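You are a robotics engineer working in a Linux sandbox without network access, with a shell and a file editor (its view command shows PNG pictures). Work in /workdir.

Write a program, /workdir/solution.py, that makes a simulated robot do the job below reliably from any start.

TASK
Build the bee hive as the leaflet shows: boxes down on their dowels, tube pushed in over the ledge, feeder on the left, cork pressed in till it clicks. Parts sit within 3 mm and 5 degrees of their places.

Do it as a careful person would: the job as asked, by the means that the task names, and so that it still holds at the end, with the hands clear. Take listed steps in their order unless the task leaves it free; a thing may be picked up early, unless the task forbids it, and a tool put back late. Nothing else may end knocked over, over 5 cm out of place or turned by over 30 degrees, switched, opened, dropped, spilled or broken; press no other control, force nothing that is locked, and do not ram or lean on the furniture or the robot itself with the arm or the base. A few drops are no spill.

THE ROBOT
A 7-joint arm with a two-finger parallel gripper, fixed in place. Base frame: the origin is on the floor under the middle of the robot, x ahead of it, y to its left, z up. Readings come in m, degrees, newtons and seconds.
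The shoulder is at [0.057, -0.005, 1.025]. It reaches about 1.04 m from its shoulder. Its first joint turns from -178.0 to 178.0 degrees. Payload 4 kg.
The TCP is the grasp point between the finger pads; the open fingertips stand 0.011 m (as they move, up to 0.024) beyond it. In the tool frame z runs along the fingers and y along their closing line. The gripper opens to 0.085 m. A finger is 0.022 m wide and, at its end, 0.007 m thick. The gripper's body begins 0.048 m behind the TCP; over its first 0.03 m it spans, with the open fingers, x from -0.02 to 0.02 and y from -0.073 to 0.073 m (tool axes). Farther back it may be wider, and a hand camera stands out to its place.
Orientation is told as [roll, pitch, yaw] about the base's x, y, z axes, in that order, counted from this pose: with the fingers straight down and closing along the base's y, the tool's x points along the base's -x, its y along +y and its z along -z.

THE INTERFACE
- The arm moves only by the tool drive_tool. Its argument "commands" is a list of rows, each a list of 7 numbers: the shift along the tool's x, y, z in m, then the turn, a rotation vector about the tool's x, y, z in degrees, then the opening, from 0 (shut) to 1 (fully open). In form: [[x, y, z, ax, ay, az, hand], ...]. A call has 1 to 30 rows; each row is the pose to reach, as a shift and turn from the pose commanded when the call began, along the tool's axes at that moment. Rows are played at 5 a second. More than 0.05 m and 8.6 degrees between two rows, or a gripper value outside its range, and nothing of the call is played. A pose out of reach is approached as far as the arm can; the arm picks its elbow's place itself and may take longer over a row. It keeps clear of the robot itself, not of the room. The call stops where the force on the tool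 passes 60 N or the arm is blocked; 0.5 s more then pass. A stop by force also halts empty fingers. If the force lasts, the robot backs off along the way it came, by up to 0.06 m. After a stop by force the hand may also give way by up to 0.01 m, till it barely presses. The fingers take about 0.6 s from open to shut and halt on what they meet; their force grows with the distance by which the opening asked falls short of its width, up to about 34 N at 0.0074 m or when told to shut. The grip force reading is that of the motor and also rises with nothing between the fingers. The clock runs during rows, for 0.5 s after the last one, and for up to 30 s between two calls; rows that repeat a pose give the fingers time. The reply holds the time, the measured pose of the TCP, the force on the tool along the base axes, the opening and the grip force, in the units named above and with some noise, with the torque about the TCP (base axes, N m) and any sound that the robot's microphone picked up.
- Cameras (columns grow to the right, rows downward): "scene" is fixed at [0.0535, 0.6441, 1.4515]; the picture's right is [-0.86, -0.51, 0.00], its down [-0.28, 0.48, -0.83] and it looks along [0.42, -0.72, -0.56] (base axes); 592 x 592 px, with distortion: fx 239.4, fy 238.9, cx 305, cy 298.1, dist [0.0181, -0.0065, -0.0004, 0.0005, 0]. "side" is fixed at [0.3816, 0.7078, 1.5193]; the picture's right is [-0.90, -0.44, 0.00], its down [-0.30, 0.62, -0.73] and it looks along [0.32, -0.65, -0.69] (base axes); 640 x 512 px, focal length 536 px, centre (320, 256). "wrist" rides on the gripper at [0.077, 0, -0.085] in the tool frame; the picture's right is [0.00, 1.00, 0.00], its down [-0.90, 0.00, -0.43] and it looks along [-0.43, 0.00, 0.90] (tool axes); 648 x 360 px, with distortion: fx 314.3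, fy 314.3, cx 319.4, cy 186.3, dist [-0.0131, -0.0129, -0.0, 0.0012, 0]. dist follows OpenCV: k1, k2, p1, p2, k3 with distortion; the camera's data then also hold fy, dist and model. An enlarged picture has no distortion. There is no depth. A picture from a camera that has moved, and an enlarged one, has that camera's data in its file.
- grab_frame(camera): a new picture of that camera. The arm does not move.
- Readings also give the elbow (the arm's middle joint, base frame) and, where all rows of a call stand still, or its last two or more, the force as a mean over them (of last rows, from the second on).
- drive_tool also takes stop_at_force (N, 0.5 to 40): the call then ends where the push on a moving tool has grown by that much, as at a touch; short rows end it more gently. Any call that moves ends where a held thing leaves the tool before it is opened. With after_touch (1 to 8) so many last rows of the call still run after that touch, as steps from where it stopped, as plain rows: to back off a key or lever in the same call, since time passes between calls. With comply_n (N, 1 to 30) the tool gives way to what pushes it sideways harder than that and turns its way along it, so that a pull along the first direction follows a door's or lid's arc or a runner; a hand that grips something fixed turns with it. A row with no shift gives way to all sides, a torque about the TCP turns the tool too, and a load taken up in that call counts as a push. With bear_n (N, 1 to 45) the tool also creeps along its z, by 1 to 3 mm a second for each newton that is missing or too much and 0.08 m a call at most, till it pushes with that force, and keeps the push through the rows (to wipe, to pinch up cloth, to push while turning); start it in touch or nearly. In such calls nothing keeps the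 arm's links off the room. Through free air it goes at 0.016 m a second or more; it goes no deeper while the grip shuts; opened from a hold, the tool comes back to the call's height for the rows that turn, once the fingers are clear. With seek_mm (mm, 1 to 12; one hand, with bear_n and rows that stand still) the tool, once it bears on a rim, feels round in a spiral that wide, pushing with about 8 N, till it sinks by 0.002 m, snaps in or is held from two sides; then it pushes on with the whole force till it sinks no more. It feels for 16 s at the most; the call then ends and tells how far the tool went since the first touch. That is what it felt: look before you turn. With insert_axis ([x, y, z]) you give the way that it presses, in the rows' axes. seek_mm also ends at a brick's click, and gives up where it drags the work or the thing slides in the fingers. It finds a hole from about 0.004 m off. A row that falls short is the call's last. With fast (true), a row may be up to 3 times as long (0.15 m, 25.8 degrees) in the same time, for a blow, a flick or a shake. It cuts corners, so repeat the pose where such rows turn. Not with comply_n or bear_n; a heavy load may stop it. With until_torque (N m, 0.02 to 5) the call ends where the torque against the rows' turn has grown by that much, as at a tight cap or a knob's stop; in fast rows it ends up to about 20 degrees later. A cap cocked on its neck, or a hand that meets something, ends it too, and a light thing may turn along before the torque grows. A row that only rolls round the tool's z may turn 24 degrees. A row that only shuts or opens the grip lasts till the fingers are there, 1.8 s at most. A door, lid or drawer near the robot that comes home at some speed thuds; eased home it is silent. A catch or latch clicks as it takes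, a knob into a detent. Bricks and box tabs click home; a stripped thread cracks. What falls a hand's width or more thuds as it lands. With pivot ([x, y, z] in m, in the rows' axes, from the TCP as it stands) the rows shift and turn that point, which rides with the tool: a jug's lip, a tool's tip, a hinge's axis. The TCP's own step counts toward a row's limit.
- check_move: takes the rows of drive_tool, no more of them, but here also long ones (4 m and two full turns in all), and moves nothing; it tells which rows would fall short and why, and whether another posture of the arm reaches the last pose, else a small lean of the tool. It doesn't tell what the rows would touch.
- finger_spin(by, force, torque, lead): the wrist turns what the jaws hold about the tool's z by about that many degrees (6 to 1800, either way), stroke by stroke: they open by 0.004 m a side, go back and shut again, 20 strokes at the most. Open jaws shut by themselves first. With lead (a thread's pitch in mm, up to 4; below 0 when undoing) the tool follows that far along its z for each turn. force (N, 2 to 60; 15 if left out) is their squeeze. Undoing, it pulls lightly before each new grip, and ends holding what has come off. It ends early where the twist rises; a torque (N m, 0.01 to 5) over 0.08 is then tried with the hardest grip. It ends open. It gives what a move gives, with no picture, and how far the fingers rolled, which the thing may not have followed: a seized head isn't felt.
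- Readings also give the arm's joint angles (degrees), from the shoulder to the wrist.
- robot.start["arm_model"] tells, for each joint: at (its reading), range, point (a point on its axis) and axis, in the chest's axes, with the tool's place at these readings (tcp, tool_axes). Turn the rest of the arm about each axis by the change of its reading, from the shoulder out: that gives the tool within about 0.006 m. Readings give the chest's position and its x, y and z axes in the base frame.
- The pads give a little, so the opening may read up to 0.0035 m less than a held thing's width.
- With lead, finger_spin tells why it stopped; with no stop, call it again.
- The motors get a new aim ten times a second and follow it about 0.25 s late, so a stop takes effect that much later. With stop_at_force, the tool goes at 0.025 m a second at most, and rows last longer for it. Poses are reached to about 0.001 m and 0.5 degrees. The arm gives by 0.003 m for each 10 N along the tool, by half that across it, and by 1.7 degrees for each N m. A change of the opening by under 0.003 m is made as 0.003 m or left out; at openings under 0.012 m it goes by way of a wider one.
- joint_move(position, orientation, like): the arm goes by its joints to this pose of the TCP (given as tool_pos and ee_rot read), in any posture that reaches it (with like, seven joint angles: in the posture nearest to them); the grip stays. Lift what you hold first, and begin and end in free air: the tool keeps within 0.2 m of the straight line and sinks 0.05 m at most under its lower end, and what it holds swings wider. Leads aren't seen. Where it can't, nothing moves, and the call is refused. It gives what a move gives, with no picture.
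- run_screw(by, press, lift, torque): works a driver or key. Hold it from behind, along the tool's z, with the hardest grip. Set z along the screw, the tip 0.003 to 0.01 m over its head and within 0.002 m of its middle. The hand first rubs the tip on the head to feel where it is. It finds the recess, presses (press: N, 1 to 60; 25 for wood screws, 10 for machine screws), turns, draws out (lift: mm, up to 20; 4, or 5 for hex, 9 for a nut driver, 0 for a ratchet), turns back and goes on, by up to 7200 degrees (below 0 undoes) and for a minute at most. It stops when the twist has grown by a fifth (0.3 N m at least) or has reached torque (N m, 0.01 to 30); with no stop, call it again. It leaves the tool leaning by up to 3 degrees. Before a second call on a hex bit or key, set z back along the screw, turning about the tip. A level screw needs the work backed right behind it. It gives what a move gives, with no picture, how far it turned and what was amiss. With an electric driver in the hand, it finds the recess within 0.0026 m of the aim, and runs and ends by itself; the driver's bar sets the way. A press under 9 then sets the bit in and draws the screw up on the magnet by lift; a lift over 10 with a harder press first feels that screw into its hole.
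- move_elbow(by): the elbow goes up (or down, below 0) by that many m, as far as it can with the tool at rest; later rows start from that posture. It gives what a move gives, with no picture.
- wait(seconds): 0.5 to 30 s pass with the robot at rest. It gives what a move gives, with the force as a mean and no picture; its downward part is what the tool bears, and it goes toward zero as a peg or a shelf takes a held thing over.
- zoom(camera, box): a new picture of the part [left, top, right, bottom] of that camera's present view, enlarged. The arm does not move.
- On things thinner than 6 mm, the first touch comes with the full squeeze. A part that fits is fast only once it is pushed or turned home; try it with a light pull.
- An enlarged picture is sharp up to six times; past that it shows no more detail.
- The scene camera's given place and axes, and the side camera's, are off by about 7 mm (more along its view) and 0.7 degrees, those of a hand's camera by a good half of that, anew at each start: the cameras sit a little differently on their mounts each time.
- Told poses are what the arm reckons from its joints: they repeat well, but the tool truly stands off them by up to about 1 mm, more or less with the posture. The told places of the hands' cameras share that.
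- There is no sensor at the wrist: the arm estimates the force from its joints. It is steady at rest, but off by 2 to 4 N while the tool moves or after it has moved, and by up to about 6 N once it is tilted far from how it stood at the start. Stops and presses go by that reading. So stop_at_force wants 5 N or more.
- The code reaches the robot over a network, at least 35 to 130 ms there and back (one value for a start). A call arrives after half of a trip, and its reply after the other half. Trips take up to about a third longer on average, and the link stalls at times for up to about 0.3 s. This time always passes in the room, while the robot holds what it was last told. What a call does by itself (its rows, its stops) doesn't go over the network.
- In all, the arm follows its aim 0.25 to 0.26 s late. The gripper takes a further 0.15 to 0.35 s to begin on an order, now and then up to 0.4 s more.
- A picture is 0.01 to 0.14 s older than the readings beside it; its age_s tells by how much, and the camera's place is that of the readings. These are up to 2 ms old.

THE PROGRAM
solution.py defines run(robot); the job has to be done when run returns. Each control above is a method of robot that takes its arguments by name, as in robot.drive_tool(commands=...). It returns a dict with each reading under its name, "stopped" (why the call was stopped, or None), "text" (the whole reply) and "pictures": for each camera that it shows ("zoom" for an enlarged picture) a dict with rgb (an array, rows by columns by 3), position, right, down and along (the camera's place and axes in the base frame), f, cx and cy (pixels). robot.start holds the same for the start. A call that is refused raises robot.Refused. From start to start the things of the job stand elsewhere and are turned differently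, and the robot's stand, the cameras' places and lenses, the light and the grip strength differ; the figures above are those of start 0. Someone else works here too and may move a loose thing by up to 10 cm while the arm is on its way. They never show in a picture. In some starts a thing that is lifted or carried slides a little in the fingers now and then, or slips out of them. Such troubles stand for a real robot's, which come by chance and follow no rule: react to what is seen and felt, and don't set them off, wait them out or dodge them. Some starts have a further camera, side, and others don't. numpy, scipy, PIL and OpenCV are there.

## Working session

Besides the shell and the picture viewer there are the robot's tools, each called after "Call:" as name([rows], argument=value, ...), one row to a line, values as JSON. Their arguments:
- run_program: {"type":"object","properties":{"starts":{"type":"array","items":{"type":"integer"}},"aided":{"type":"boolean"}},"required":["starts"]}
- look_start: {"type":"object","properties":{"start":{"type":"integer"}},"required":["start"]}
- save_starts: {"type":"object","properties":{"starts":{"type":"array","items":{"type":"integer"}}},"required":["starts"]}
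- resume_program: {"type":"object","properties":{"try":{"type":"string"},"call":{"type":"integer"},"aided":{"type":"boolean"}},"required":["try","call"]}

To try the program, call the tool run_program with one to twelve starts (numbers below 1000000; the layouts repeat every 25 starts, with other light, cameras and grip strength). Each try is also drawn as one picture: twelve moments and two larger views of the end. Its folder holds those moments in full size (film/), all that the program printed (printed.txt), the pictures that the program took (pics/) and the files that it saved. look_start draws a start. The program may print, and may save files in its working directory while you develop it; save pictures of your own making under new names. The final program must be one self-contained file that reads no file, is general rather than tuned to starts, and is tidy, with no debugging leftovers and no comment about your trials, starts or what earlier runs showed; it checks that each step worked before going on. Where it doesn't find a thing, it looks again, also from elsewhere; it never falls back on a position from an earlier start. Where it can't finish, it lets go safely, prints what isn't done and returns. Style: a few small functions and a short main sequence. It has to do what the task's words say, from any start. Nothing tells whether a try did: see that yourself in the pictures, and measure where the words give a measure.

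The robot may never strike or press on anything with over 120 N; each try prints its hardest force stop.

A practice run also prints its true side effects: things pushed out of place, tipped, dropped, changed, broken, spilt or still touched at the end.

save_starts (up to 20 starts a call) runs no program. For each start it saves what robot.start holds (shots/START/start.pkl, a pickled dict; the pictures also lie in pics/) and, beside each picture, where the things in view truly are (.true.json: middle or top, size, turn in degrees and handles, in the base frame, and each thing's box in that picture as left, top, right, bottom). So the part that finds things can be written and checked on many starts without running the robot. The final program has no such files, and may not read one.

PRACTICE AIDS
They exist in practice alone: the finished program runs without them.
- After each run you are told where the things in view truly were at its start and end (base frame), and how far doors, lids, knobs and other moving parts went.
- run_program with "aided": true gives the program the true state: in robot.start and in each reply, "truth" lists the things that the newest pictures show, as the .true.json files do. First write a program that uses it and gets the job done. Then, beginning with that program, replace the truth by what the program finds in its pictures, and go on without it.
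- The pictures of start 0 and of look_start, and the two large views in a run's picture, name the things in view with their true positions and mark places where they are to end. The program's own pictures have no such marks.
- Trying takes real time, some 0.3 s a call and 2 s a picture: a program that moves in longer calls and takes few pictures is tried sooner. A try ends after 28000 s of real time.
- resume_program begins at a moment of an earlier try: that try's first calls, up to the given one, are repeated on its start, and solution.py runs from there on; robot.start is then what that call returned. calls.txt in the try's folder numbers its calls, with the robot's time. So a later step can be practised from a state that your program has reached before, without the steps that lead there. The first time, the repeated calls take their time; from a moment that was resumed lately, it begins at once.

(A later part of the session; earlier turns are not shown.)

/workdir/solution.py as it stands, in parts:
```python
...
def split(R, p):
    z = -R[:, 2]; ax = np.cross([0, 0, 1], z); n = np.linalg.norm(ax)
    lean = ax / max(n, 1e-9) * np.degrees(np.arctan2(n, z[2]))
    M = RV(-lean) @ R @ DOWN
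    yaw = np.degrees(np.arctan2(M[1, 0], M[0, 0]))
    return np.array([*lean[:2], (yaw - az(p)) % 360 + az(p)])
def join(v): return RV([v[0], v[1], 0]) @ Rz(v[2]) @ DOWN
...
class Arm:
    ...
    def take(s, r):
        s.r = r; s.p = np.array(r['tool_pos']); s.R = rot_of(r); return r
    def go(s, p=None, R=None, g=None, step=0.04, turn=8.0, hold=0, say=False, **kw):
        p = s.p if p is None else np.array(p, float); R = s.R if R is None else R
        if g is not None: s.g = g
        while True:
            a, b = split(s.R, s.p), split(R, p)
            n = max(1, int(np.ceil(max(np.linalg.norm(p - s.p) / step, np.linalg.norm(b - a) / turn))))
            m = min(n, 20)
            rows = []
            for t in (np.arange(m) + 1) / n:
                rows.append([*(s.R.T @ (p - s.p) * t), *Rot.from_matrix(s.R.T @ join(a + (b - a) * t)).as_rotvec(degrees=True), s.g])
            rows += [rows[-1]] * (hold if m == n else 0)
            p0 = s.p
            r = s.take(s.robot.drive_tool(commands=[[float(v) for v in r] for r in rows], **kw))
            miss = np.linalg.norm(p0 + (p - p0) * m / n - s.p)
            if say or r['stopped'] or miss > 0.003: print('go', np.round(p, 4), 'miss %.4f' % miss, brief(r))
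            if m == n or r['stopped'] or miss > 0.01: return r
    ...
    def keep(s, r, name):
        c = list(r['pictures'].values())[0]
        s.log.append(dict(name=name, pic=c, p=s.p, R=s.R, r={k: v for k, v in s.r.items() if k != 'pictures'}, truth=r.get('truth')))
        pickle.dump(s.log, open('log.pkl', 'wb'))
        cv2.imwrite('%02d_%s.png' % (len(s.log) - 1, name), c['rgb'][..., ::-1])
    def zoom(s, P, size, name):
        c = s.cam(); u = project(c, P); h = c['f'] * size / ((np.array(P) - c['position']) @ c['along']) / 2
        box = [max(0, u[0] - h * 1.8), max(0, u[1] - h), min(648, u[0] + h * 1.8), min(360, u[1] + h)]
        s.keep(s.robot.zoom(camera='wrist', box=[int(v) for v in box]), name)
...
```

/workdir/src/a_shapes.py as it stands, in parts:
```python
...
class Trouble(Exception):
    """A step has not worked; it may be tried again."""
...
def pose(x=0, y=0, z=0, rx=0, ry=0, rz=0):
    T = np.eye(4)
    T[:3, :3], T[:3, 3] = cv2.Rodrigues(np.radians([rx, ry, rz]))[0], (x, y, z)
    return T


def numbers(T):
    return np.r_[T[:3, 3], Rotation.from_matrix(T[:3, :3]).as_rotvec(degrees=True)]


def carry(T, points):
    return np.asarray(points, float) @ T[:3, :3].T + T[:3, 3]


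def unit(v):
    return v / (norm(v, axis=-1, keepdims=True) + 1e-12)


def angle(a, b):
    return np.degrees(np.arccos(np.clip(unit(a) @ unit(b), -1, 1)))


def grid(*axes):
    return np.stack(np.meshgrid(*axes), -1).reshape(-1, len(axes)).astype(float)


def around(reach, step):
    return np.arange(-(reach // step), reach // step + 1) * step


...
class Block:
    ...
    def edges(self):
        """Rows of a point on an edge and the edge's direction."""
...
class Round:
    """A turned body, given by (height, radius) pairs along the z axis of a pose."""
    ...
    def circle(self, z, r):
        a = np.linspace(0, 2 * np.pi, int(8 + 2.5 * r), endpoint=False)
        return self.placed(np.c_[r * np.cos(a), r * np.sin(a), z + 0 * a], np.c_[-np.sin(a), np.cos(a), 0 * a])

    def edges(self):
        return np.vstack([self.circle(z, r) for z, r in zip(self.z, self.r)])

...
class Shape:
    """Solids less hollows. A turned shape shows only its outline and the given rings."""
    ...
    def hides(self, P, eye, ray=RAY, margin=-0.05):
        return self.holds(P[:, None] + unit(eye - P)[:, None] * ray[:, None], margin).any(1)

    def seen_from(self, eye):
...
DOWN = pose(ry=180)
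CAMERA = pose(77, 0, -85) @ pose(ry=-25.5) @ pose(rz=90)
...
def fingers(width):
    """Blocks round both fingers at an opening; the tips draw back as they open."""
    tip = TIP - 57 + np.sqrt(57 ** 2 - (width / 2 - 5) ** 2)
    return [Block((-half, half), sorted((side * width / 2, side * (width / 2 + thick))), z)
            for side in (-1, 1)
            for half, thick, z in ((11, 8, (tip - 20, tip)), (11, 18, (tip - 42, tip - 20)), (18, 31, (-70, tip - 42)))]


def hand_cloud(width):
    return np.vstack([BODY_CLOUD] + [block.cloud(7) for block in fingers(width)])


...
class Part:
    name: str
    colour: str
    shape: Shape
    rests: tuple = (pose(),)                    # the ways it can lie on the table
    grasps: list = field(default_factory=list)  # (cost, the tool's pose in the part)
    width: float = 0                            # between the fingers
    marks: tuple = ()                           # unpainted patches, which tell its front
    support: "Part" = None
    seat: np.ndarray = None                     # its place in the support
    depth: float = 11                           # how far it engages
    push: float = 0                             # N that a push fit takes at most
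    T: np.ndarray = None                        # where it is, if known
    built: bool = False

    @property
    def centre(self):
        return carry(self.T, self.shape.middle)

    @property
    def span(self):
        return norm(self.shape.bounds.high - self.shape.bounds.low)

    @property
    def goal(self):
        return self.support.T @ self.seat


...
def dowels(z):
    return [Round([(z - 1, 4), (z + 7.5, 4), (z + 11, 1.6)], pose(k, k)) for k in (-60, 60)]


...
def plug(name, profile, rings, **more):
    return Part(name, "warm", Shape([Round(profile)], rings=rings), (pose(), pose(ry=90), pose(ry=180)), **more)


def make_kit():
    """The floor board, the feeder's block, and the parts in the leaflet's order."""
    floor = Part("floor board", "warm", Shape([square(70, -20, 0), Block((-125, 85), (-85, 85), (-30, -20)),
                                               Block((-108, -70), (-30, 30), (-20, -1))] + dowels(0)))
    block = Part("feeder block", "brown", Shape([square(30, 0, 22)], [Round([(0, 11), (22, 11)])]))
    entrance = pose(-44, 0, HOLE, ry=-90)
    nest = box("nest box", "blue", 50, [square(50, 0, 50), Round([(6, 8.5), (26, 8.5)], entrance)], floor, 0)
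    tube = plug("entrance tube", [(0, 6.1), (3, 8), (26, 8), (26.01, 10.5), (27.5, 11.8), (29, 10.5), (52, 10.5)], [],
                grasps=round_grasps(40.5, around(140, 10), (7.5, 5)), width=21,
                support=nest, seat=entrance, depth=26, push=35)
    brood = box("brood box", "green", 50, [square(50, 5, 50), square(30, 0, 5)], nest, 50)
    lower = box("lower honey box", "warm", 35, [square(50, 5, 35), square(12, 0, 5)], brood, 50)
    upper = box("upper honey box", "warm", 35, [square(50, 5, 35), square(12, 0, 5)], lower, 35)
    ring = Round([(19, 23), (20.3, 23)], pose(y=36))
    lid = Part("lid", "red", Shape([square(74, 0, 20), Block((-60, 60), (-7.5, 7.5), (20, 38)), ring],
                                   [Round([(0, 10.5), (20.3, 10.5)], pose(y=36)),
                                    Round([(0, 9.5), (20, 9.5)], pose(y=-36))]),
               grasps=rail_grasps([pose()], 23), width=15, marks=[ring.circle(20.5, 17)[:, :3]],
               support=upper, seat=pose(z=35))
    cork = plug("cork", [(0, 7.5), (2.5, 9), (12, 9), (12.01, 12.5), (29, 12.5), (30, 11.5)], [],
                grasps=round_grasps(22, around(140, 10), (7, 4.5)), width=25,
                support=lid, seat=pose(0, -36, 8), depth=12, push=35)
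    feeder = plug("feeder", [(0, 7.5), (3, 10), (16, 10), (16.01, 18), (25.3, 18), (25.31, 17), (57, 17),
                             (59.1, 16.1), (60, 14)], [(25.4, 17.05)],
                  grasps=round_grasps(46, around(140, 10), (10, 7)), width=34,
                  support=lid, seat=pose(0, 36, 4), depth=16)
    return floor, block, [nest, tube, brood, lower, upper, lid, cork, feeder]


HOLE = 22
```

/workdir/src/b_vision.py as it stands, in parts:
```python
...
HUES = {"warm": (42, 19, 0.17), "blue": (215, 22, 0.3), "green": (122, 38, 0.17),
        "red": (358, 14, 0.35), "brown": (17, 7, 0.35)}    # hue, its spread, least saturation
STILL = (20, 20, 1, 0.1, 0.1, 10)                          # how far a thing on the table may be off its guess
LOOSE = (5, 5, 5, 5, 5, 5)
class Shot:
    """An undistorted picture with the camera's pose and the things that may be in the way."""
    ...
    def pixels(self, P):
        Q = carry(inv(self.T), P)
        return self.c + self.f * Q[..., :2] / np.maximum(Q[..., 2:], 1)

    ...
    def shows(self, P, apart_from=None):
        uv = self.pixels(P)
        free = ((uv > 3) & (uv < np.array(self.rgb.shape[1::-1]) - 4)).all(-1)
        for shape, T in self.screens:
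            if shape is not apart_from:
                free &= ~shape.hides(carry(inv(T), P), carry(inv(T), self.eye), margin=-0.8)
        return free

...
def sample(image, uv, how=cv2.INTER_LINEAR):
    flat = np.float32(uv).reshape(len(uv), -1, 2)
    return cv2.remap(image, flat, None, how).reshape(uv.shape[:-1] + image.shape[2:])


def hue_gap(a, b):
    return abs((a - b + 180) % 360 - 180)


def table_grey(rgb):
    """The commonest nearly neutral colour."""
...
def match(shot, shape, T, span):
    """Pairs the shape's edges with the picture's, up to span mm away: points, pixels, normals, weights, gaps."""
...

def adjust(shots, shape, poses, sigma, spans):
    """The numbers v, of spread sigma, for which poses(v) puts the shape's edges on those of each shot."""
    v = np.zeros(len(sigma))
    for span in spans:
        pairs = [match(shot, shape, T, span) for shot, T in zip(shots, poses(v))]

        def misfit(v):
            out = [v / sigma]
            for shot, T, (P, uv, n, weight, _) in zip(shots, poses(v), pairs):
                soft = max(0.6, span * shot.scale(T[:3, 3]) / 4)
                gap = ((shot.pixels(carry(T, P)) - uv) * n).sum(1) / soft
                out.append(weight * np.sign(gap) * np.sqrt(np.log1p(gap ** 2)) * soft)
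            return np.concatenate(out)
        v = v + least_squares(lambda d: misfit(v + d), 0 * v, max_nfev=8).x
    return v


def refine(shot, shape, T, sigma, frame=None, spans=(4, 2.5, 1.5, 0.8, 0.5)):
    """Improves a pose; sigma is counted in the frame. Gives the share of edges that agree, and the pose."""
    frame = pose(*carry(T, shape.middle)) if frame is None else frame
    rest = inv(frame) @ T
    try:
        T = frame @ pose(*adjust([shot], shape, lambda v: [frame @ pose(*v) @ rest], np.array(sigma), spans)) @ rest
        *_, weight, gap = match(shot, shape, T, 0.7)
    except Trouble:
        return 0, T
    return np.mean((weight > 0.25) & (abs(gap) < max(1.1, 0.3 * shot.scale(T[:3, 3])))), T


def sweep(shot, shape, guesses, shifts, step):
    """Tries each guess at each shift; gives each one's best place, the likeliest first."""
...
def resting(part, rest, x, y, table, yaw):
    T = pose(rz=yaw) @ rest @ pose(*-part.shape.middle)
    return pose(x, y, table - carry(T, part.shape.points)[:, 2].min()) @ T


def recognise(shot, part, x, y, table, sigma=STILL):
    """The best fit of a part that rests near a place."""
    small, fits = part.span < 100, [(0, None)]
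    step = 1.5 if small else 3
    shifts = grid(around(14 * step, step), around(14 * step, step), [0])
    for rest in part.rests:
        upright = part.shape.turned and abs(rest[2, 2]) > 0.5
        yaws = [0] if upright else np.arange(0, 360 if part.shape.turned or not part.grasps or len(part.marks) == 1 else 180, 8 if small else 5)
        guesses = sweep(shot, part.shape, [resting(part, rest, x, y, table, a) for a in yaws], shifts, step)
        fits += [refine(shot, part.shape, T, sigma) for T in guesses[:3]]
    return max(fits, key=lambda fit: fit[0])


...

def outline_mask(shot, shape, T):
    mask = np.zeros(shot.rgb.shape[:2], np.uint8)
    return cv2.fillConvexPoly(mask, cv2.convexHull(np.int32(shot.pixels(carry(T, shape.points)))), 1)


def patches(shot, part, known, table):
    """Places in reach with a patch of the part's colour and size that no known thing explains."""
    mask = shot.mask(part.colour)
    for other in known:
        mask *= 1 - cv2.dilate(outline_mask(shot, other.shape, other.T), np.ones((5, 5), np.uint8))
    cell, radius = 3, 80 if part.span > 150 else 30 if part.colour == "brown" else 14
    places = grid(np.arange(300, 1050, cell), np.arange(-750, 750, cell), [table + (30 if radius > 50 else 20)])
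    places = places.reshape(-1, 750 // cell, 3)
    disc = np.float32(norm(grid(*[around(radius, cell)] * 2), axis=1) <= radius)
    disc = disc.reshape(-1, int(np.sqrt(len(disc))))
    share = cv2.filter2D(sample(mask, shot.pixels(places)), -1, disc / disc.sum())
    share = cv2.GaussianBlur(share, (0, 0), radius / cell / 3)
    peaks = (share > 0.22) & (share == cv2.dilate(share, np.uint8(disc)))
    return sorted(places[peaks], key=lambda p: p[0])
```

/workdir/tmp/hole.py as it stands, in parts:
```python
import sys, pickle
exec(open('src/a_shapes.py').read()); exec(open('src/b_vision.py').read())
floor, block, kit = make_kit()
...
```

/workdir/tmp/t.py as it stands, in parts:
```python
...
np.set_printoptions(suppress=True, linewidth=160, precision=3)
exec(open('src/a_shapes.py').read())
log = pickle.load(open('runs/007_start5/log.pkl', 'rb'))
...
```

```bash
cd /workdir && python3 - <<'EOF'
import re
p='src/a_shapes.py'; s=open(p).read()
s=s.replace("\n\nHOLE = 22","").replace("pose(-44, 0, HOLE, ry=-90)","pose(-44, 0, 26, ry=-90)").replace("Round([(6, 8.5), (26, 8.5)], entrance)","Round([(6, 8.7), (26, 8.7)], entrance)")
s=s.replace('''def grid(*axes):''','''def heading(v):
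    return np.degrees(np.arctan2(v[1], v[0]))


def grid(*axes):''')
s=s.replace('''    marks: tuple = ()  ''','''    period: float = 180                         # the turn after which its shape repeats
    marks: tuple = ()  ''')
s=s.replace('''(pose(), pose(ry=90), pose(ry=180)), **more)''','''(pose(), pose(ry=90), pose(ry=180)),
                period=360, **more)''')
s=s.replace('''(-20, -1))] + dowels(0)))''','''(-20, -1))] + dowels(0)),
                 period=360)''')
s=s.replace('''[Round([(0, 11), (22, 11)])]))''','''[Round([(0, 11), (22, 11)])]), period=90)''')
s=s.replace('''    @property
    def goal(self):''','''    @property
    def small(self):
        return self.span < 150

    @property
    def goal(self):''')
open(p,'w').write(s.rstrip()+"\n")

p='src/b_vision.py'; s=open(p).read()
s=s.replace('''def adjust(shots, shape, poses, sigma, spans):
    """The numbers v, of spread sigma, for which poses(v) puts the shape's edges on those of each shot."""
    v = np.zeros(len(sigma))
    for span in spans:
        pairs = [match(shot, shape, T, span) for shot, T in zip(shots, poses(v))]
''','''def adjust(shots, shape, poses, sigma, spans, guesses):
    """The numbers v, of spread sigma, for which poses(v) puts the shape's edges on those of each shot."""
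    v = np.zeros(len(sigma))
    for span in spans:
        pairs = [match(shot, shape, T, span) for shot, T in zip(shots, guesses)]
''')
s=s.replace('''max_nfev=8).x
    return v''','''max_nfev=8).x
        guesses = poses(v)
    return v''')
s=s.replace('''    rest = inv(frame) @ T
    try:
        T = frame @ pose(*adjust([shot], shape, lambda v: [frame @ pose(*v) @ rest], np.array(sigma), spans)) @ rest
''','''    rest = inv(frame) @ T
    try:
        v = adjust([shot], shape, lambda v: [frame @ pose(*v) @ rest], np.array(sigma), spans, [T])
        T = frame @ pose(*v) @ rest
''')
a=s.index("def recognise("); b=s.index("def outline_mask")
s=s[:a]+'''def best(fits):
    return max(fits, key=lambda fit: fit[0], default=(0, None))


def recognise(shot, part, place, table, sigma=STILL):
    """The best fit of a part that rests near a place."""
    step, turn, fits = (1.5, 8, []) if part.small else (3, 5, [])
    shifts = grid(around(14 * step, step), around(14 * step, step), [0])
    for rest in part.rests:
        yaws = [0] if part.shape.turned and abs(rest[2, 2]) > 0.5 else np.arange(0, part.period, turn)
        guesses = sweep(shot, part.shape, [resting(part, rest, *place[:2], table, a) for a in yaws], shifts, step)
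        fits += [refine(shot, part.shape, T, sigma) for T in guesses[:3]]
    return best(fits)


def colours(shot, part, T, P):
    """Hue and saturation at those of a part's points that show."""
    P = carry(T, P[~part.shape.hides(P, carry(inv(T), shot.eye))])
    uv = shot.pixels(P[shot.shows(P, part.shape)])
    return sample(shot.hsv, uv, cv2.INTER_NEAREST).T[:2] if len(uv) > 3 else np.zeros((2, 0))


def facing(shot, part, T):
    """Of the quarter turns of a box or lid, the one whose marks lie on unpainted patches."""
    turns = [T @ pose(rz=a) for a in (0, 90, 180, 270)]
    rim = grid(around(45, 5), [63], [part.shape.solids[0].high[2] + 0.5])
    paint = np.median((np.hstack([colours(shot, part, turn, rim)[0] for turn in turns]) + 90) % 360) - 90
    votes = [sum(np.median(np.clip(hue_gap(hue, paint) / 8 + (saturation < 0.2), 0, 1)) - 0.5
                 for hue, saturation in (colours(shot, part, turn, P) for P in part.marks) if len(hue))
             for turn in turns]
    if np.diff(np.sort(votes))[-1] < 0.3:
        raise Trouble("its front can't be told")
    return turns[np.argmax(votes)]


'''+s[b:]
a=s.index("def patches(")
s=s[:a]+'''def patches(shot, part, known, table):
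    """Places with a patch of the part's colour and size that no known thing explains, the clearest first."""
    mask = shot.mask(part.colour)
    for other in known:
        mask *= 1 - cv2.dilate(outline_mask(shot, other.shape, other.T), np.ones((5, 5), np.uint8))
    cell, radius = 3, 15 if part.shape.turned else 30 if part.small else 80
    places = grid(np.arange(200, 1160, cell), np.arange(-850, 850, cell), [table + (20 if part.small else 30)])
    places = places.reshape(-1, 960 // cell, 3)
    plan = sample(mask, shot.pixels(places))
    disc = cv2.getStructuringElement(cv2.MORPH_ELLIPSE, (2 * (radius // cell) + 1,) * 2)
    share = cv2.GaussianBlur(cv2.filter2D(plan, -1, disc / disc.sum()), (0, 0), radius / cell / 3)
    clearness = share - cv2.blur(plan, (3 * len(disc),) * 2)
    peaks = ((share > 0.22) & (clearness > 0.08) & (share == cv2.dilate(share, disc))
             & (norm(places[..., :2], axis=-1) < 1080))
    return places[peaks][np.argsort(-clearness[peaks])][:6]
'''
open(p,'w').write(s)
EOF
cat > src/c_arm.py <<'EOF'
# ---------------------------------------------------------------- the arm

SHOULDER, WRIST, UP = np.array([60, 0, 1025]), np.array([0, 0, -309.5]), np.array([0, 0, 1])
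UPPER_ARM, FOREARM, OPEN = 421, 314, 85


def stance(T):
    """Position, lean about x and y, and yaw; the yaw is counted from the last joint's stop."""
    lean = unit(np.cross(UP, -T[:3, 2])) * angle(UP, -T[:3, 2])
    yaw, ahead = heading((pose(0, 0, 0, *-lean) @ T @ DOWN)[:, 0]), heading(carry(T, WRIST) - SHOULDER)
    return np.r_[T[:3, 3], lean[:2], (yaw - ahead) % 360 + ahead]


def strain(T, most=726):
    """How awkward a pose of the tool is for the arm; infinite where the arm can't take it."""
    wrist = carry(T, WRIST) - SHOULDER
    far = norm(wrist)
    if not 300 < far < most or wrist[0] < 100 or T[2, 2] > -0.4:
        return np.inf
    hinge = unit(np.cross(UP, wrist))
    drop = np.degrees(np.arccos((far ** 2 + FOREARM ** 2 - UPPER_ARM ** 2) / (2 * far * FOREARM)))
    forearm = unit(carry(pose(0, 0, 0, *hinge * drop), wrist))
    twist = abs(stance(T)[5] - heading(wrist) - 180)
    if np.cross(forearm, T[:3, 2]) @ hinge < 0.2 or angle(forearm, T[:3, 2]) > 114 or twist > 160:
        return np.inf
    return (angle(UP, -T[:3, 2]) / 15) ** 2 + (max(far - 690, 0) / 20) ** 2 + (twist / 130) ** 4


def raised(T, z):
    """The pose at least at a height, leaning outward as far as the reach demands."""
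    T = pose(z=max(z - T[2, 3], 0)) @ T
    spot, hinge = pose(*T[:3, 3]), unit(np.cross(T[:3, 3] - SHOULDER, UP))
    leans = (spot @ pose(0, 0, 0, *hinge * a) @ inv(spot) @ T for a in range(0, 60, 2))
    return next((lean for lean in leans if norm(carry(lean, WRIST) - SHOULDER) < 728), T)


def line(A, B, step, turn, pivot=np.zeros(3)):
    """Poses from A to B, along which a point of the tool goes straight."""
    a, b = (np.r_[carry(T, pivot), stance(T)[3:]] for T in (A, B))
    n = int(max(norm(b[:3] - a[:3]) / step, norm(b[3:] - a[3:]) / turn)) + 1
    return [pose(*v[:5]) @ pose(rz=v[5]) @ DOWN @ pose(*-pivot) for v in np.linspace(a, b, n + 1)[1:]]


def cheapest(options, allowed):
    """Of rows that begin with a cost, the cheapest that is allowed."""
    options = sorted((option for option in options if option[0] < np.inf), key=lambda option: option[0])
    return next((option for option in options if allowed(*option[1:])), None)


class Arm:
    def __init__(self, robot):
        self.robot, self.opening = robot, OPEN
        self.read(robot.start)

    def read(self, reply):
        self.T = pose(*np.multiply(reply["tool_pos"], 1000))
        self.T[:3, :3] = Rotation.from_euler("xyz", reply["ee_rot"], degrees=True).as_matrix() @ DOWN[:3, :3]
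        self.width = 1000 * reply["grip_width"]
        return reply

    def unfold(self):
        """Takes the posture with the elbow up and the wrist in the middle of its range."""
        self.read(self.robot.joint_move(position=[0.55, 0, 1.23], orientation=[0, 35, 180],
                                        like=[0, 10, 0, 70, 0, 60, 0]))

    def play(self, poses, **options):
        steps = [numbers(inv(self.T) @ T) for T in poses]
        rows = np.array([[*step[:3] / 1000, *step[3:], self.opening / OPEN] for step in steps])
        return self.read(self.robot.drive_tool(commands=rows.tolist(), **options))

    def move(self, T, step=32, turn=7, pivot=np.zeros(3), **options):
        while True:
            poses = line(self.T, T, step, turn, pivot)
            reply = self.play(poses[:22], **options)
            if reply["stopped"] or norm((poses[:22][-1] - self.T)[:3, 3]) > 15:
                raise Trouble(f"the arm stopped short ({reply['stopped'] or 'out of reach'})")
            if len(poses) <= 22:
                return

    def settle(self, T):
        """Goes the last bit slowly and comes to rest."""
        reply = self.play(line(self.T, T, 8, 3) + [T] * 2)
        if reply["stopped"]:
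            raise Trouble(f"the arm stopped short ({reply['stopped']})")

    def creep(self, shift, force):
        """Goes straight on till it meets a force."""
        n = min(30, int(norm(shift)) + 1)
        return self.play([pose(*shift * (i + 1) / n) @ self.T for i in range(n)], stop_at_force=force)

    def grip(self, opening):
        self.opening = opening
        self.play([self.T] * 3)
EOF
cat > src/d_job.py <<'EOF'
# ---------------------------------------------------------------- finding things

GOOD = 0.62     # share of a shape's edges that must agree with a picture
SIGHT = pose(77, 0, -85) @ pose(ry=-16)     # a ray of the camera that is well clear of the fingers


def offset(part, A, B):
    """Distance and angle between two poses of a part."""
    turn = angle(A[:3, 2], B[:3, 2]) if part.shape.turned else norm(numbers(inv(A) @ B)[3:])
    return norm(carry(A, part.shape.middle) - carry(B, part.shape.middle)), turn


class Bench:
    """Knows where things are, and moves the hand among them."""

    def __init__(self, robot):
        self.robot, self.arm = robot, Arm(robot)
        self.floor, self.block, self.parts = make_kit()
        self.mount, self.grey, self.table = pose(), None, 740
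        self.load = self.grasp = None   # the part in the hand, and the tool's pose in that part

    def known(self):
        return [thing for thing in [self.floor, self.block] + self.parts
                if thing.T is not None and thing is not self.load]

    def clear(self, T, cloud, margin, apart_from=()):
        P = carry(T, cloud)
        return P[:, 2].min() > self.table + min(margin, 2) and not any(
            thing.shape.holds(carry(inv(thing.T), P), margin).any()
            for thing in self.known() if thing not in apart_from)

    def travel(self, goal):
        """Goes up, over and down, no higher than needed."""
        cloud, pivot = hand_cloud(max(self.arm.width, self.arm.opening)), np.zeros(3)
        if self.load:
            cloud = np.vstack([cloud, carry(inv(self.grasp), self.load.shape.points)])
            pivot = carry(inv(self.grasp), self.load.shape.middle)
        for z in min(self.arm.T[2, 3], goal[2, 3]) + np.arange(0, 420, 20):
            stops = [self.arm.T, raised(self.arm.T, z), raised(goal, z), goal]
            legs = zip(stops, stops[1:], (0, 18, 0))
            if all(self.clear(T, cloud, margin) and carry(T, cloud)[:, 2].min() > self.table + margin
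                   for A, B, margin in legs for T in line(A, B, 12, 5, pivot)):
                for stop in stops[1:]:
                    if norm(numbers(inv(self.arm.T) @ stop)) > 4:
                        self.arm.move(stop, pivot=pivot)
                return self.arm.settle(goal)
        raise Trouble("there is no free way")

    def shot(self, target=None, size=None):
        """A picture of all that the camera sees, or of so many mm round a target."""
        lens = self.robot.start["pictures"]["wrist"]
        whole = np.array(lens["rgb"].shape[1::-1])
        corner, span = 0 * whole, whole
        if target is not None:
            x, y, z = carry(inv(self.arm.T @ CAMERA @ self.mount), target)
            span = whole * np.clip(lens["f"] * size / z / whole[1], 1 / 6, 1)
            corner = np.clip(np.array([lens["cx"], lens["cy"]]) + lens["f"] * np.array([x, y]) / z - span / 2,
                             0, whole - span)
        data = self.robot.zoom(camera="wrist", box=np.r_[corner, corner + span].astype(int).tolist())["pictures"]["zoom"]
        self.grey = table_grey(data["rgb"]) if self.grey is None else self.grey
        screens = [(Shape(fingers(self.arm.width)), self.arm.T)] + [(thing.shape, thing.T) for thing in self.known()]
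        return Shot(data, self.mount, self.grey, screens)

    def face(self, part, distance, slant, side=0):
        """Brings the camera before a part, about so far off the vertical and turned about so far aside."""
        ahead = pose(*part.centre) @ pose(rz=heading(part.centre - SHOULDER) + 180)
        options = []
        for turn, lean, back in product(around(150, 15), around(56, 7), (0, 60)):
            T = ahead @ pose(rz=turn) @ pose(ry=lean) @ DOWN @ pose(z=-distance - back) @ inv(SIGHT)
            options.append((strain(T, 720) + ((abs(lean) - slant) / 5) ** 2 + ((turn - side) / 30) ** 2 + back / 10, T))
        top = part.centre + 10 * UP
        choice = cheapest(options, lambda T: self.clear(T, hand_cloud(OPEN), 25) and not any(
            other.shape.hides(carry(inv(other.T), top[None]), carry(inv(other.T) @ T, SIGHT[:3, 3]), margin=4)[0]
            for other in self.known() if part.small and other not in (part, part.support, self.block)))
        if not choice:
            raise Trouble("there is no free view of it")
        self.arm.opening = OPEN
        self.travel(choice[1])
        return self.shot(part.centre, 100 if part.small else 1.1 * part.span)

    def scan(self, wanted):
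        """Looks over the table, from one place after another, till the wanted things are found."""
        self.arm.opening = OPEN
        for side, out in product((0, 32, -32), (500,)):
            if all(thing.T is not None for thing in wanted):
                return
            self.travel(pose(*SHOULDER) @ pose(rz=side) @ pose(out, 0, 210) @ pose(rz=180) @ pose(ry=35) @ DOWN)
            self.identify(self.shot(), wanted)
        if any(thing.T is None for thing in wanted):
            raise Trouble("not found: " + ", ".join(thing.name for thing in wanted if thing.T is None))

    def identify(self, overview, wanted):
        """Takes a closer picture of each patch that may be a missing thing."""
        wanted = wanted if self.floor.T is None else wanted + [self.block]
        for small, colour in product((False, True), HUES):
            kind = [thing for thing in wanted if (thing.small, thing.colour) == (small, colour)]
            for place in patches(overview, kind[0], self.known(), self.table) if kind else []:
                missing = [thing for thing in kind if thing.T is None]
                if missing and all(norm((place - other.centre)[:2]) > other.span / 4 for other in self.known()):
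                    shot = self.shot(place, 120 if small else 1.3 * kind[0].span)
                    sigma = (20, 20, 10, 0.5, 0.5, 10) if self.floor.T is None else STILL
                    quality, T, thing = best((*recognise(shot, thing, place, self.table, sigma), thing)
                                             for thing in missing)
                    if quality > GOOD:
                        thing.T = T

    def calibrate(self):
        """Finds the floor board's place and the camera's seat on the hand from several views of the board."""
        floor, shots, guesses = self.floor, [], []
        self.scan([floor])
        for slant, side in ((0, 0), (20, 90), (28, 135), (20, -90), (28, -135)):
            shots.append(self.face(floor, 290, slant, side))
            guess = sweep(shots[-1], floor.shape, [floor.T], grid(around(30, 3), around(30, 3), [0]), 3)
            guesses.append(best(refine(shots[-1], floor.shape, T, (20, 20, 20, 1, 1, 3)) for T in guess)[1])

        def poses(v):
            return [shot.T @ inv(shot.T @ pose(*v[:6]) @ pose(*slack)) @ floor.T @ pose(*v[6:12])
                    for shot, slack in zip(shots, v[12:].reshape(-1, 6))]
        sigma = np.r_[[4] * 3, [0.4] * 3, [30] * 3, 0.3, 0.3, 5, ([0.3] * 3 + [0.05] * 3) * len(shots)]
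        v = adjust(shots, floor.shape, poses, sigma, (4, 3, 2, 1.2, 0.8), guesses)
        self.mount, T = pose(*v[:6]), floor.T @ pose(*v[6:12])
        floor.T = pose(*T[:3, 3], rz=heading(T[:, 0]))
        self.table = floor.T[2, 3] + floor.shape.bounds.low[2]

    def locate(self, part, side=0):
        """Takes a close look at a part, and makes sure that its neighbours are where they were."""
        self.scan([other for other in self.parts if other.T is None])
        shot = self.face(part, 260, 35 if part.small else 0, side)
        fits = [refine(shot, part.shape, T, LOOSE)
                for T in [part.T] + sweep(shot, part.shape, [part.T], grid(*[around(12, 1.5)] * 3), 1.5)]
        if offset(part, part.T, part.goal)[0] > 20 or best(fits)[0] < GOOD:
            quality, T = recognise(shot, part, part.centre, self.table)
            fits.append((quality + 0.06, T))
        quality, T = best(fits)
        if quality < GOOD:
            part.T = None
            raise Trouble("it is not where it was")
        part.T = facing(shot, part, T) if part.marks else T

    def check_neighbours(self, part):
        shot = self.shot()
        for other in self.known():
            rows = other.shape.seen_from(carry(inv(other.T), shot.eye))
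            if not other.built and other is not part and len(shot.edges(other.shape, other.T)) > 0.5 * len(rows):
                quality, T = refine(shot, other.shape, other.T, (2, 2, 0.5, 0.1, 0.1, 2))
                other.T = T if quality > 0.5 else None
        if any(other.T is None for other in self.parts):
            raise Trouble("something near it has been moved")


# ---------------------------------------------------------------- handling

ROOM = 14       # by which the fingers are opened wider than a part


class Builder(Bench):
    def holds(self, part, T, rolls=(0,)):
        """For each grasp, the best way to hold the part at a pose: cost, tool pose and spun part; or None."""
        cloud, out = hand_cloud(part.width + ROOM), []
        spins = [T @ pose(rz=a) for a in (range(0, 360, 15) if part.shape.turned else [0])]

        def allowed(tool, spun, margin):
            return (self.clear(tool, cloud, 2, [part]) and self.clear(tool, cloud, margin, [part, part.support])
                    and self.clear(tool @ pose(z=-30), cloud, margin, [part, part.support])
                    and not part.shape.holds(carry(inv(spun) @ tool, cloud), 1.5).any())
        for _, G in part.grasps:
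            options = []
            for spun, roll in product(spins, rolls):
                tool = pose(z=0.4 * abs(roll)) @ spun @ G @ pose(z=12) @ pose(rx=roll) @ pose(z=-12)
                cost = strain(tool) + strain(pose(z=25) @ tool) + roll ** 2 / 2 + 4 * (roll != 0)
                options += [(cost, tool, spun, 9), (cost + 4, tool, spun, 3)]
            out.append(cheapest(options, allowed))
        return out

    def pair(self, part, starts, ends):
        return cheapest([(cost + start[0] + end[0], G, start, end)
                         for (cost, G), start, end in zip(part.grasps, starts, ends) if start and end],
                        lambda *_: True)

    def plan(self, part):
        """A grasp, the way to take the part with it, and where to bring it: its place, or a stop on the table."""
        ends = self.holds(part, part.goal)
        for rolls in ((0,), around(18, 3)):
            starts = self.holds(part, part.T, rolls)
            direct = self.pair(part, starts, ends)
            if direct:
                return *direct[1:], True
            for spot, rest, turn in product(self.spots, part.rests[:2], (0, 45, -45, 90, -90, 135, -135, 180)):
                T = resting(part, rest, *spot[:2], self.table, heading(self.floor.T[:, 0]) + turn)
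                if any(starts) and self.clear(pose(z=3) @ T, part.shape.points, 15, [part]):
                    stops = self.holds(part, T)
                    first = self.pair(part, starts, stops)
                    if first and self.pair(part, stops, ends):
                        return *first[1:], False
        raise Trouble("there is no way to take it")

    def pick(self, part, G, tool, spun):
        arm = self.arm
        arm.opening = part.width + ROOM
        self.travel(tool @ pose(z=-50))
        quality, part.T = refine(self.shot(part.centre, 90 if part.small else 300), part.shape, spun,
                                 (4, 4, 0.5, 0.1, 0.1, 2))
        if quality < 0.55:
            raise Trouble("it has been moved")
        tool = part.T @ inv(spun) @ tool
        arm.move(tool, step=5, stop_at_force=10)
        arm.settle(tool)
        arm.grip(0)
        if not -4.5 < arm.width - part.width < 3:
            raise Trouble("the fingers have missed it")
        self.load, self.grasp, self.origin = part, G, part.T
        self.spots.append(part.centre)
        arm.move(raised(arm.T, arm.T[2, 3] + 30), step=8)

    def check_hold(self):
        """Measures how the part sits in the fingers; it may have slid or turned between them."""
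        part, arm = self.load, self.arm
        part.T = arm.T @ inv(self.grasp)
        if arm.width < part.width - 5:
            raise Trouble("it has slipped out")
        shot, pads = self.shot(part.centre, 90 if part.small else 300), arm.T @ pose(z=12)
        turns = [pads @ pose(ry=a) @ inv(pads) @ part.T for a in around(24, 3)]
        guesses = sweep(shot, part.shape, turns, grid(around(16, 1), [0], around(16, 1)) @ pads[:3, :3].T, 1)
        sigma = (3, 1, 3, 1, 3, 1) if part.small else (5, 2, 5, 3, 5, 1)
        fits = [refine(shot, part.shape, T, sigma, pads) for T in [part.T] + guesses[:2]]
        quality, T = best([(fits[0][0] + 0.03, fits[0][1])] + fits[1:])
        if quality < 0.55:
            raise Trouble("it can't be made out in the fingers")
        part.T, self.grasp = T, inv(T) @ arm.T
        return shot

    def line_up(self, wanted):
        for _ in range(4):
            self.arm.settle(wanted @ self.grasp)
            self.check_hold()
            distance, turn = offset(self.load, self.load.T, wanted)
            if distance < 0.7 and turn < 0.8:
                return
        self.arm.settle(wanted @ self.grasp)

    def place(self, goal, way, depth, push):
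        part, arm = self.load, self.arm
        self.travel(pose(*way * (depth + 22)) @ goal @ self.grasp)
        self.check_hold()
        self.line_up(pose(*way * (depth + 5)) @ goal)
        reply = arm.creep(-way * (depth + 8 + 0.3 * push), push or 8)
        self.check_hold()
        self.let_go(way)

    def let_go(self, way):
        part, arm = self.load, self.arm
        part.T, self.load = arm.T @ inv(self.grasp), None
        arm.grip(part.width + ROOM)
        arm.move(raised(pose(*way * 40) @ arm.T, 0), step=10)

    def build(self, part):
        for attempt in range(6):
            try:
                self.locate(part, (0, 60, -60)[attempt % 3])
                distance, turn = offset(part, part.T, part.goal)
                if distance < 2.5 and turn < 3:
                    part.built = True
                    return
                self.check_neighbours(part)
                G, (_, tool, spun, _), (_, _, goal, _), final = self.plan(part)
                self.pick(part, G, tool, spun)
                self.place(goal, *((goal[:3, 2], part.depth, part.push) if final else (UP, 0, 0)))
            except Trouble as trouble:
                print(f"{part.name}: {trouble}")
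                if self.load or self.arm.opening == 0:
                    raise
        raise Trouble(f"the {part.name} would not go in place")


def run(robot):
    builder = Builder(robot)
    builder.spots = []
    try:
        builder.arm.unfold()
        builder.calibrate()
        builder.floor.built = True
        for part in builder.parts:
            builder.build(part)
    except (Trouble, robot.Refused) as trouble:
        print(f"Stopped: {trouble}")
EOF
cat > src/z_dev.py <<'EOF'
# ================================================================ development wrapper
import time as _time, pickle as _pickle, traceback as _tb, re as _re
np.set_printoptions(suppress=True, precision=2, linewidth=170)
_S = dict(n=0, shot=None, bench=None, truth=None, calls=[], fits=[], t=0)
def _log(*a):
    with open('log.txt', 'a') as f: print('[%3d %5.0f]' % (len(_S['calls']), _S['t']), *a, file=f)
def _flush():
    shot, b = _S['shot'], _S['bench']
    if shot is None: return
    _S['shot'] = None
    im = np.uint8(np.clip(shot.rgb, 0, 255))[..., ::-1].copy()
    try:
        for th in b.known() + ([b.load] if b.load else []):
            rows = shot.edges(th.shape, th.T)
            for u in shot.pixels(carry(th.T, rows[:, :3])): cv2.circle(im, tuple(np.int32(u * 16)), 13, (255, 0, 255), -1, cv2.LINE_AA, 4)
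    except Exception as e: _log('overlay', e)
    cv2.imwrite('v%03d_%s.jpg' % (_S['shotcall'], _S['why']), im)
class _Robot:
    def __init__(s, r): s._r = r; s.start = r.start; s.Refused = r.Refused
    def __getattr__(s, name):
        def call(**kw):
            _flush()
            r = getattr(s._r, name)(**kw)
            keep = {k: v for k, v in r.items() if k != 'pictures'}
            keep['pictures'] = {k: {a: b for a, b in v.items() if a != 'rgb'} for k, v in r.get('pictures', {}).items()}
            _S['calls'].append((name, kw, keep)); _S['t'] = r.get('time', _S['t'])
            if r.get('truth'): _S['truth'] = r['truth']
            odd = [l for l in r['text'].split('\n') if not l.startswith(('chest', 'elbow', 'time', 'tool_pos', 'ee_rot', 'wrist_force', 'ft_torque', 'grip_width', 'gripper_force', 'joint'))]
            if name != 'zoom' and (r.get('stopped') or odd or len(kw) > 1):
                _log('   ', name, {k: v for k, v in kw.items() if k != 'commands'}, 'pos', r['tool_pos'], 'F', r['wrist_force'], 'M', r['ft_torque'], 'w', r['grip_width'], 'STOP' if r.get('stopped') else '', ' | '.join(odd))
            return r
        return call
def _truth(part):
    key = dict(nest='blue', brood='green', lower='yellow', upper='yellow', lid='red', entrance='bamboo', cork='cork', feeder='syrup').get(part.name.split()[0])
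    ts = [t for t in _S['truth'] or [] if key and t['name'].startswith(key)]
    if not ts or part.T is None: return ''
    t = min(ts, key=lambda t: norm(np.array(t['centre']) * 1000 - part.centre))
    return 'err %s yawerr %.1f tilt %s' % (part.centre - np.array(t['centre']) * 1000, (heading(part.T[:, 0]) - 90 - t['yaw'] + 180) % 360 - 180, t['tilt'])
def _wrap(cls, name, after):
    f = getattr(cls, name)
    def g(self, *a, **k):
        _S['fits'] = []; t0 = _time.process_time()
        try: r = f(self, *a, **k)
        except Trouble as e:
            _log(name, 'TROUBLE', e, 'fits', np.array(sorted(_S['fits'])[-4:])); raise
        _log(name, after(self, r, *a), 'fits', np.array(sorted(_S['fits'])[-3:]), 'cpu %.1f' % (_time.process_time() - t0))
        return r
    setattr(cls, name, g)
_refine = refine
def refine(*a, **k):
    r = _refine(*a, **k); _S['fits'].append(r[0]); return r
_recognise = recognise
def recognise(shot, part, place, *a, **k):
    r = _recognise(shot, part, place, *a, **k); _log('    recognise', part.name, place[:2].round(), '%.2f' % r[0]); return r
_shot = Bench.shot
def _shot2(self, *a):
    s = _shot(self, *a); import sys
    _S.update(shot=s, bench=self, shotcall=len(_S['calls']), why=sys._getframe(1).f_code.co_name)
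    _S.setdefault('shots', {})[len(_S['calls'])] = dict(mount=self.mount, grey=self.grey, tool=self.arm.T, width=self.arm.width, table=self.table, grasp=self.grasp, load=self.load and self.load.name, things={t.name: t.T for t in [self.floor, self.block] + self.parts})
    return s
Bench.shot = _shot2
def _st(T): return np.r_[T[:3, 3], stance(T)[3:]].round(0)
_wrap(Bench, 'calibrate', lambda s, r: ('mount', numbers(s.mount), 'floor', numbers(s.floor.T)))
_wrap(Bench, 'locate', lambda s, r, p, *a: '%s at %s off goal %s %s' % (p.name, numbers(p.T), numbers(inv(p.goal) @ p.T), _truth(p)))
_wrap(Bench, 'check_neighbours', lambda s, r, p: np.array(_S['fits']))
_wrap(Builder, 'plan', lambda s, r, p: '%s final %s pick %.1f %s place %.1f %s' % (p.name, r[3], r[1][0], _st(r[1][1]), r[2][0], _st(r[2][1])))
_wrap(Builder, 'pick', lambda s, r, p, *a: 'width %.1f' % s.arm.width)
_ch = Builder.check_hold
def _ch2(self, *a):
    _S['g0'] = self.grasp; return _ch(self, *a)
Builder.check_hold = _ch2
_wrap(Builder, 'check_hold', lambda s, r: 'change %s off goal %s w %.1f %s' % (numbers(pose(z=-12) @ inv(s.grasp) @ _S['g0'] @ pose(z=12)), numbers(inv(s.load.goal) @ s.load.T), s.arm.width, _truth(s.load)))
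_run = run
def run(robot):
    try: _run(_Robot(robot))
    except Exception: _log(_tb.format_exc()); print(_tb.format_exc()[-700:])
    _flush()
    _pickle.dump(dict(calls=_S['calls'], shots=_S.get('shots')), open('calls.pkl', 'wb'))
    b = _S['bench']; print('built', sum(p.built for p in b.parts), 'calls', len(_S['calls']), 'time', _S['t'], 'cpu %.0f' % _time.process_time())
EOF
cat > build.sh <<'EOF'
#!/bin/bash
cd /workdir
{ cat src/a_shapes.py; for f in src/b_vision.py src/c_arm.py src/d_job.py; do echo; echo; cat $f; done; } > tmp/core.py
if [ "$1" = final ]; then cp tmp/core.py solution.py; else { cat tmp/core.py; echo; echo; cat src/z_dev.py; [ -n "$1" ] && cat $1; } > solution.py; fi
python3 -c "import ast;ast.parse(open('solution.py').read())" && python3 -c "exec(open('solution.py').read())" && wc -l tmp/core.py
EOF
chmod +x build.sh && ./build.sh
```

```text
858 tmp/core.py
```

Call:
run_program(starts=[0,2], aided=true)

```text
start 0: the program ran to its end; ended at 219 s after 127 calls; force stops 0; side effects: none; picture: runs/008_start0/film.png
truly, at the start (base frame, m): blue nest box middle [0.596, 0.2, 0.77], turned 6.0 degrees; green brood box middle [0.793, 0.2, 0.77], turned 106.0 degrees; yellow honey box middle [0.616, -0.23, 0.763], turned 23.0 degrees; yellow honey box middle [0.908, -0.071, 0.763], turned -13.0 degrees; red hive lid middle [0.601, -0.442, 0.759], turned -73.0 degrees; syrup feeder middle [0.754, 0.426, 0.77], turned -166.0 degrees; bamboo entrance tube middle [0.535, 0.337, 0.75], turned -60.0 degrees; cork middle [0.617, 0.361, 0.755], turned -57.0 degrees
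truly, at the end (base frame, m): blue nest box middle [0.671, -0.01, 0.8], turned -90.0 degrees; green brood box middle [0.793, 0.2, 0.77], turned 106.0 degrees; yellow honey box middle [0.616, -0.23, 0.763], turned 23.0 degrees; yellow honey box middle [0.908, -0.071, 0.763], turned -13.0 degrees; red hive lid middle [0.601, -0.442, 0.759], turned -73.0 degrees; syrup feeder middle [0.754, 0.426, 0.77], turned -166.0 degrees; bamboo entrance tube middle [0.6, -0.01, 0.795], turned -89.0 degrees; cork middle [0.617, 0.361, 0.755], turned -57.0 degrees; feeder block middle [0.72, 0.33, 0.751], turned -90.0 degrees; leaflet middle [1.071, 0.25, 0.873], turned -81.0 degrees
entrance tube: something near it has been moved
entrance tube: something near it has been moved
brood box: its front can't be told
brood box: its front can't be told
brood box: its front can't be told
brood box: its front can't be told
brood box: its front can't be told
brood box: its front can't be told
Stopped: the brood box would not go in place
built 2 calls 127 time 218.7 cpu 59

start 2: the program ran to its end; ended at 200 s after 121 calls; force stops 0; side effects: hive tube is still touched; picture: runs/008_start2/film.png
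truly, at the start (base frame, m): blue nest box middle [0.522, 0.223, 0.77], turned -92.0 degrees; green brood box middle [0.709, 0.208, 0.77], turned -86.0 degrees; yellow honey box middle [0.534, -0.199, 0.763], turned -83.0 degrees; yellow honey box middle [0.804, -0.171, 0.763], turned -140.0 degrees; red hive lid middle [0.604, -0.384, 0.759], turned -178.0 degrees; syrup feeder middle [0.784, 0.342, 0.77], turned 57.0 degrees; bamboo entrance tube middle [0.564, 0.343, 0.75], turned -105.0 degrees; cork middle [0.646, 0.445, 0.755], turned -118.0 degrees; feeder block middle [0.67, 0.33, 0.751], turned -90.0 degrees
truly, at the end (base frame, m): blue nest box middle [0.573, -0.009, 0.808], turned -90.0 degrees; green brood box middle [0.709, 0.208, 0.77], turned -86.0 degrees; yellow honey box middle [0.534, -0.199, 0.763], turned -83.0 degrees; yellow honey box middle [0.804, -0.171, 0.763], turned -140.0 degrees; red hive lid middle [0.604, -0.384, 0.759], turned -178.0 degrees; syrup feeder middle [0.784, 0.342, 0.77], turned 57.0 degrees; bamboo entrance tube middle [0.503, -0.011, 0.798], turned -89.0 degrees; cork middle [0.646, 0.445, 0.755], turned -118.0 degrees; feeder block middle [0.67, 0.33, 0.751], turned -90.0 degrees
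entrance tube: something near it has been moved
entrance tube: it can't be made out in the fingers
Stopped: it can't be made out in the fingers
built 1 calls 121 time 199.6 cpu 45
```

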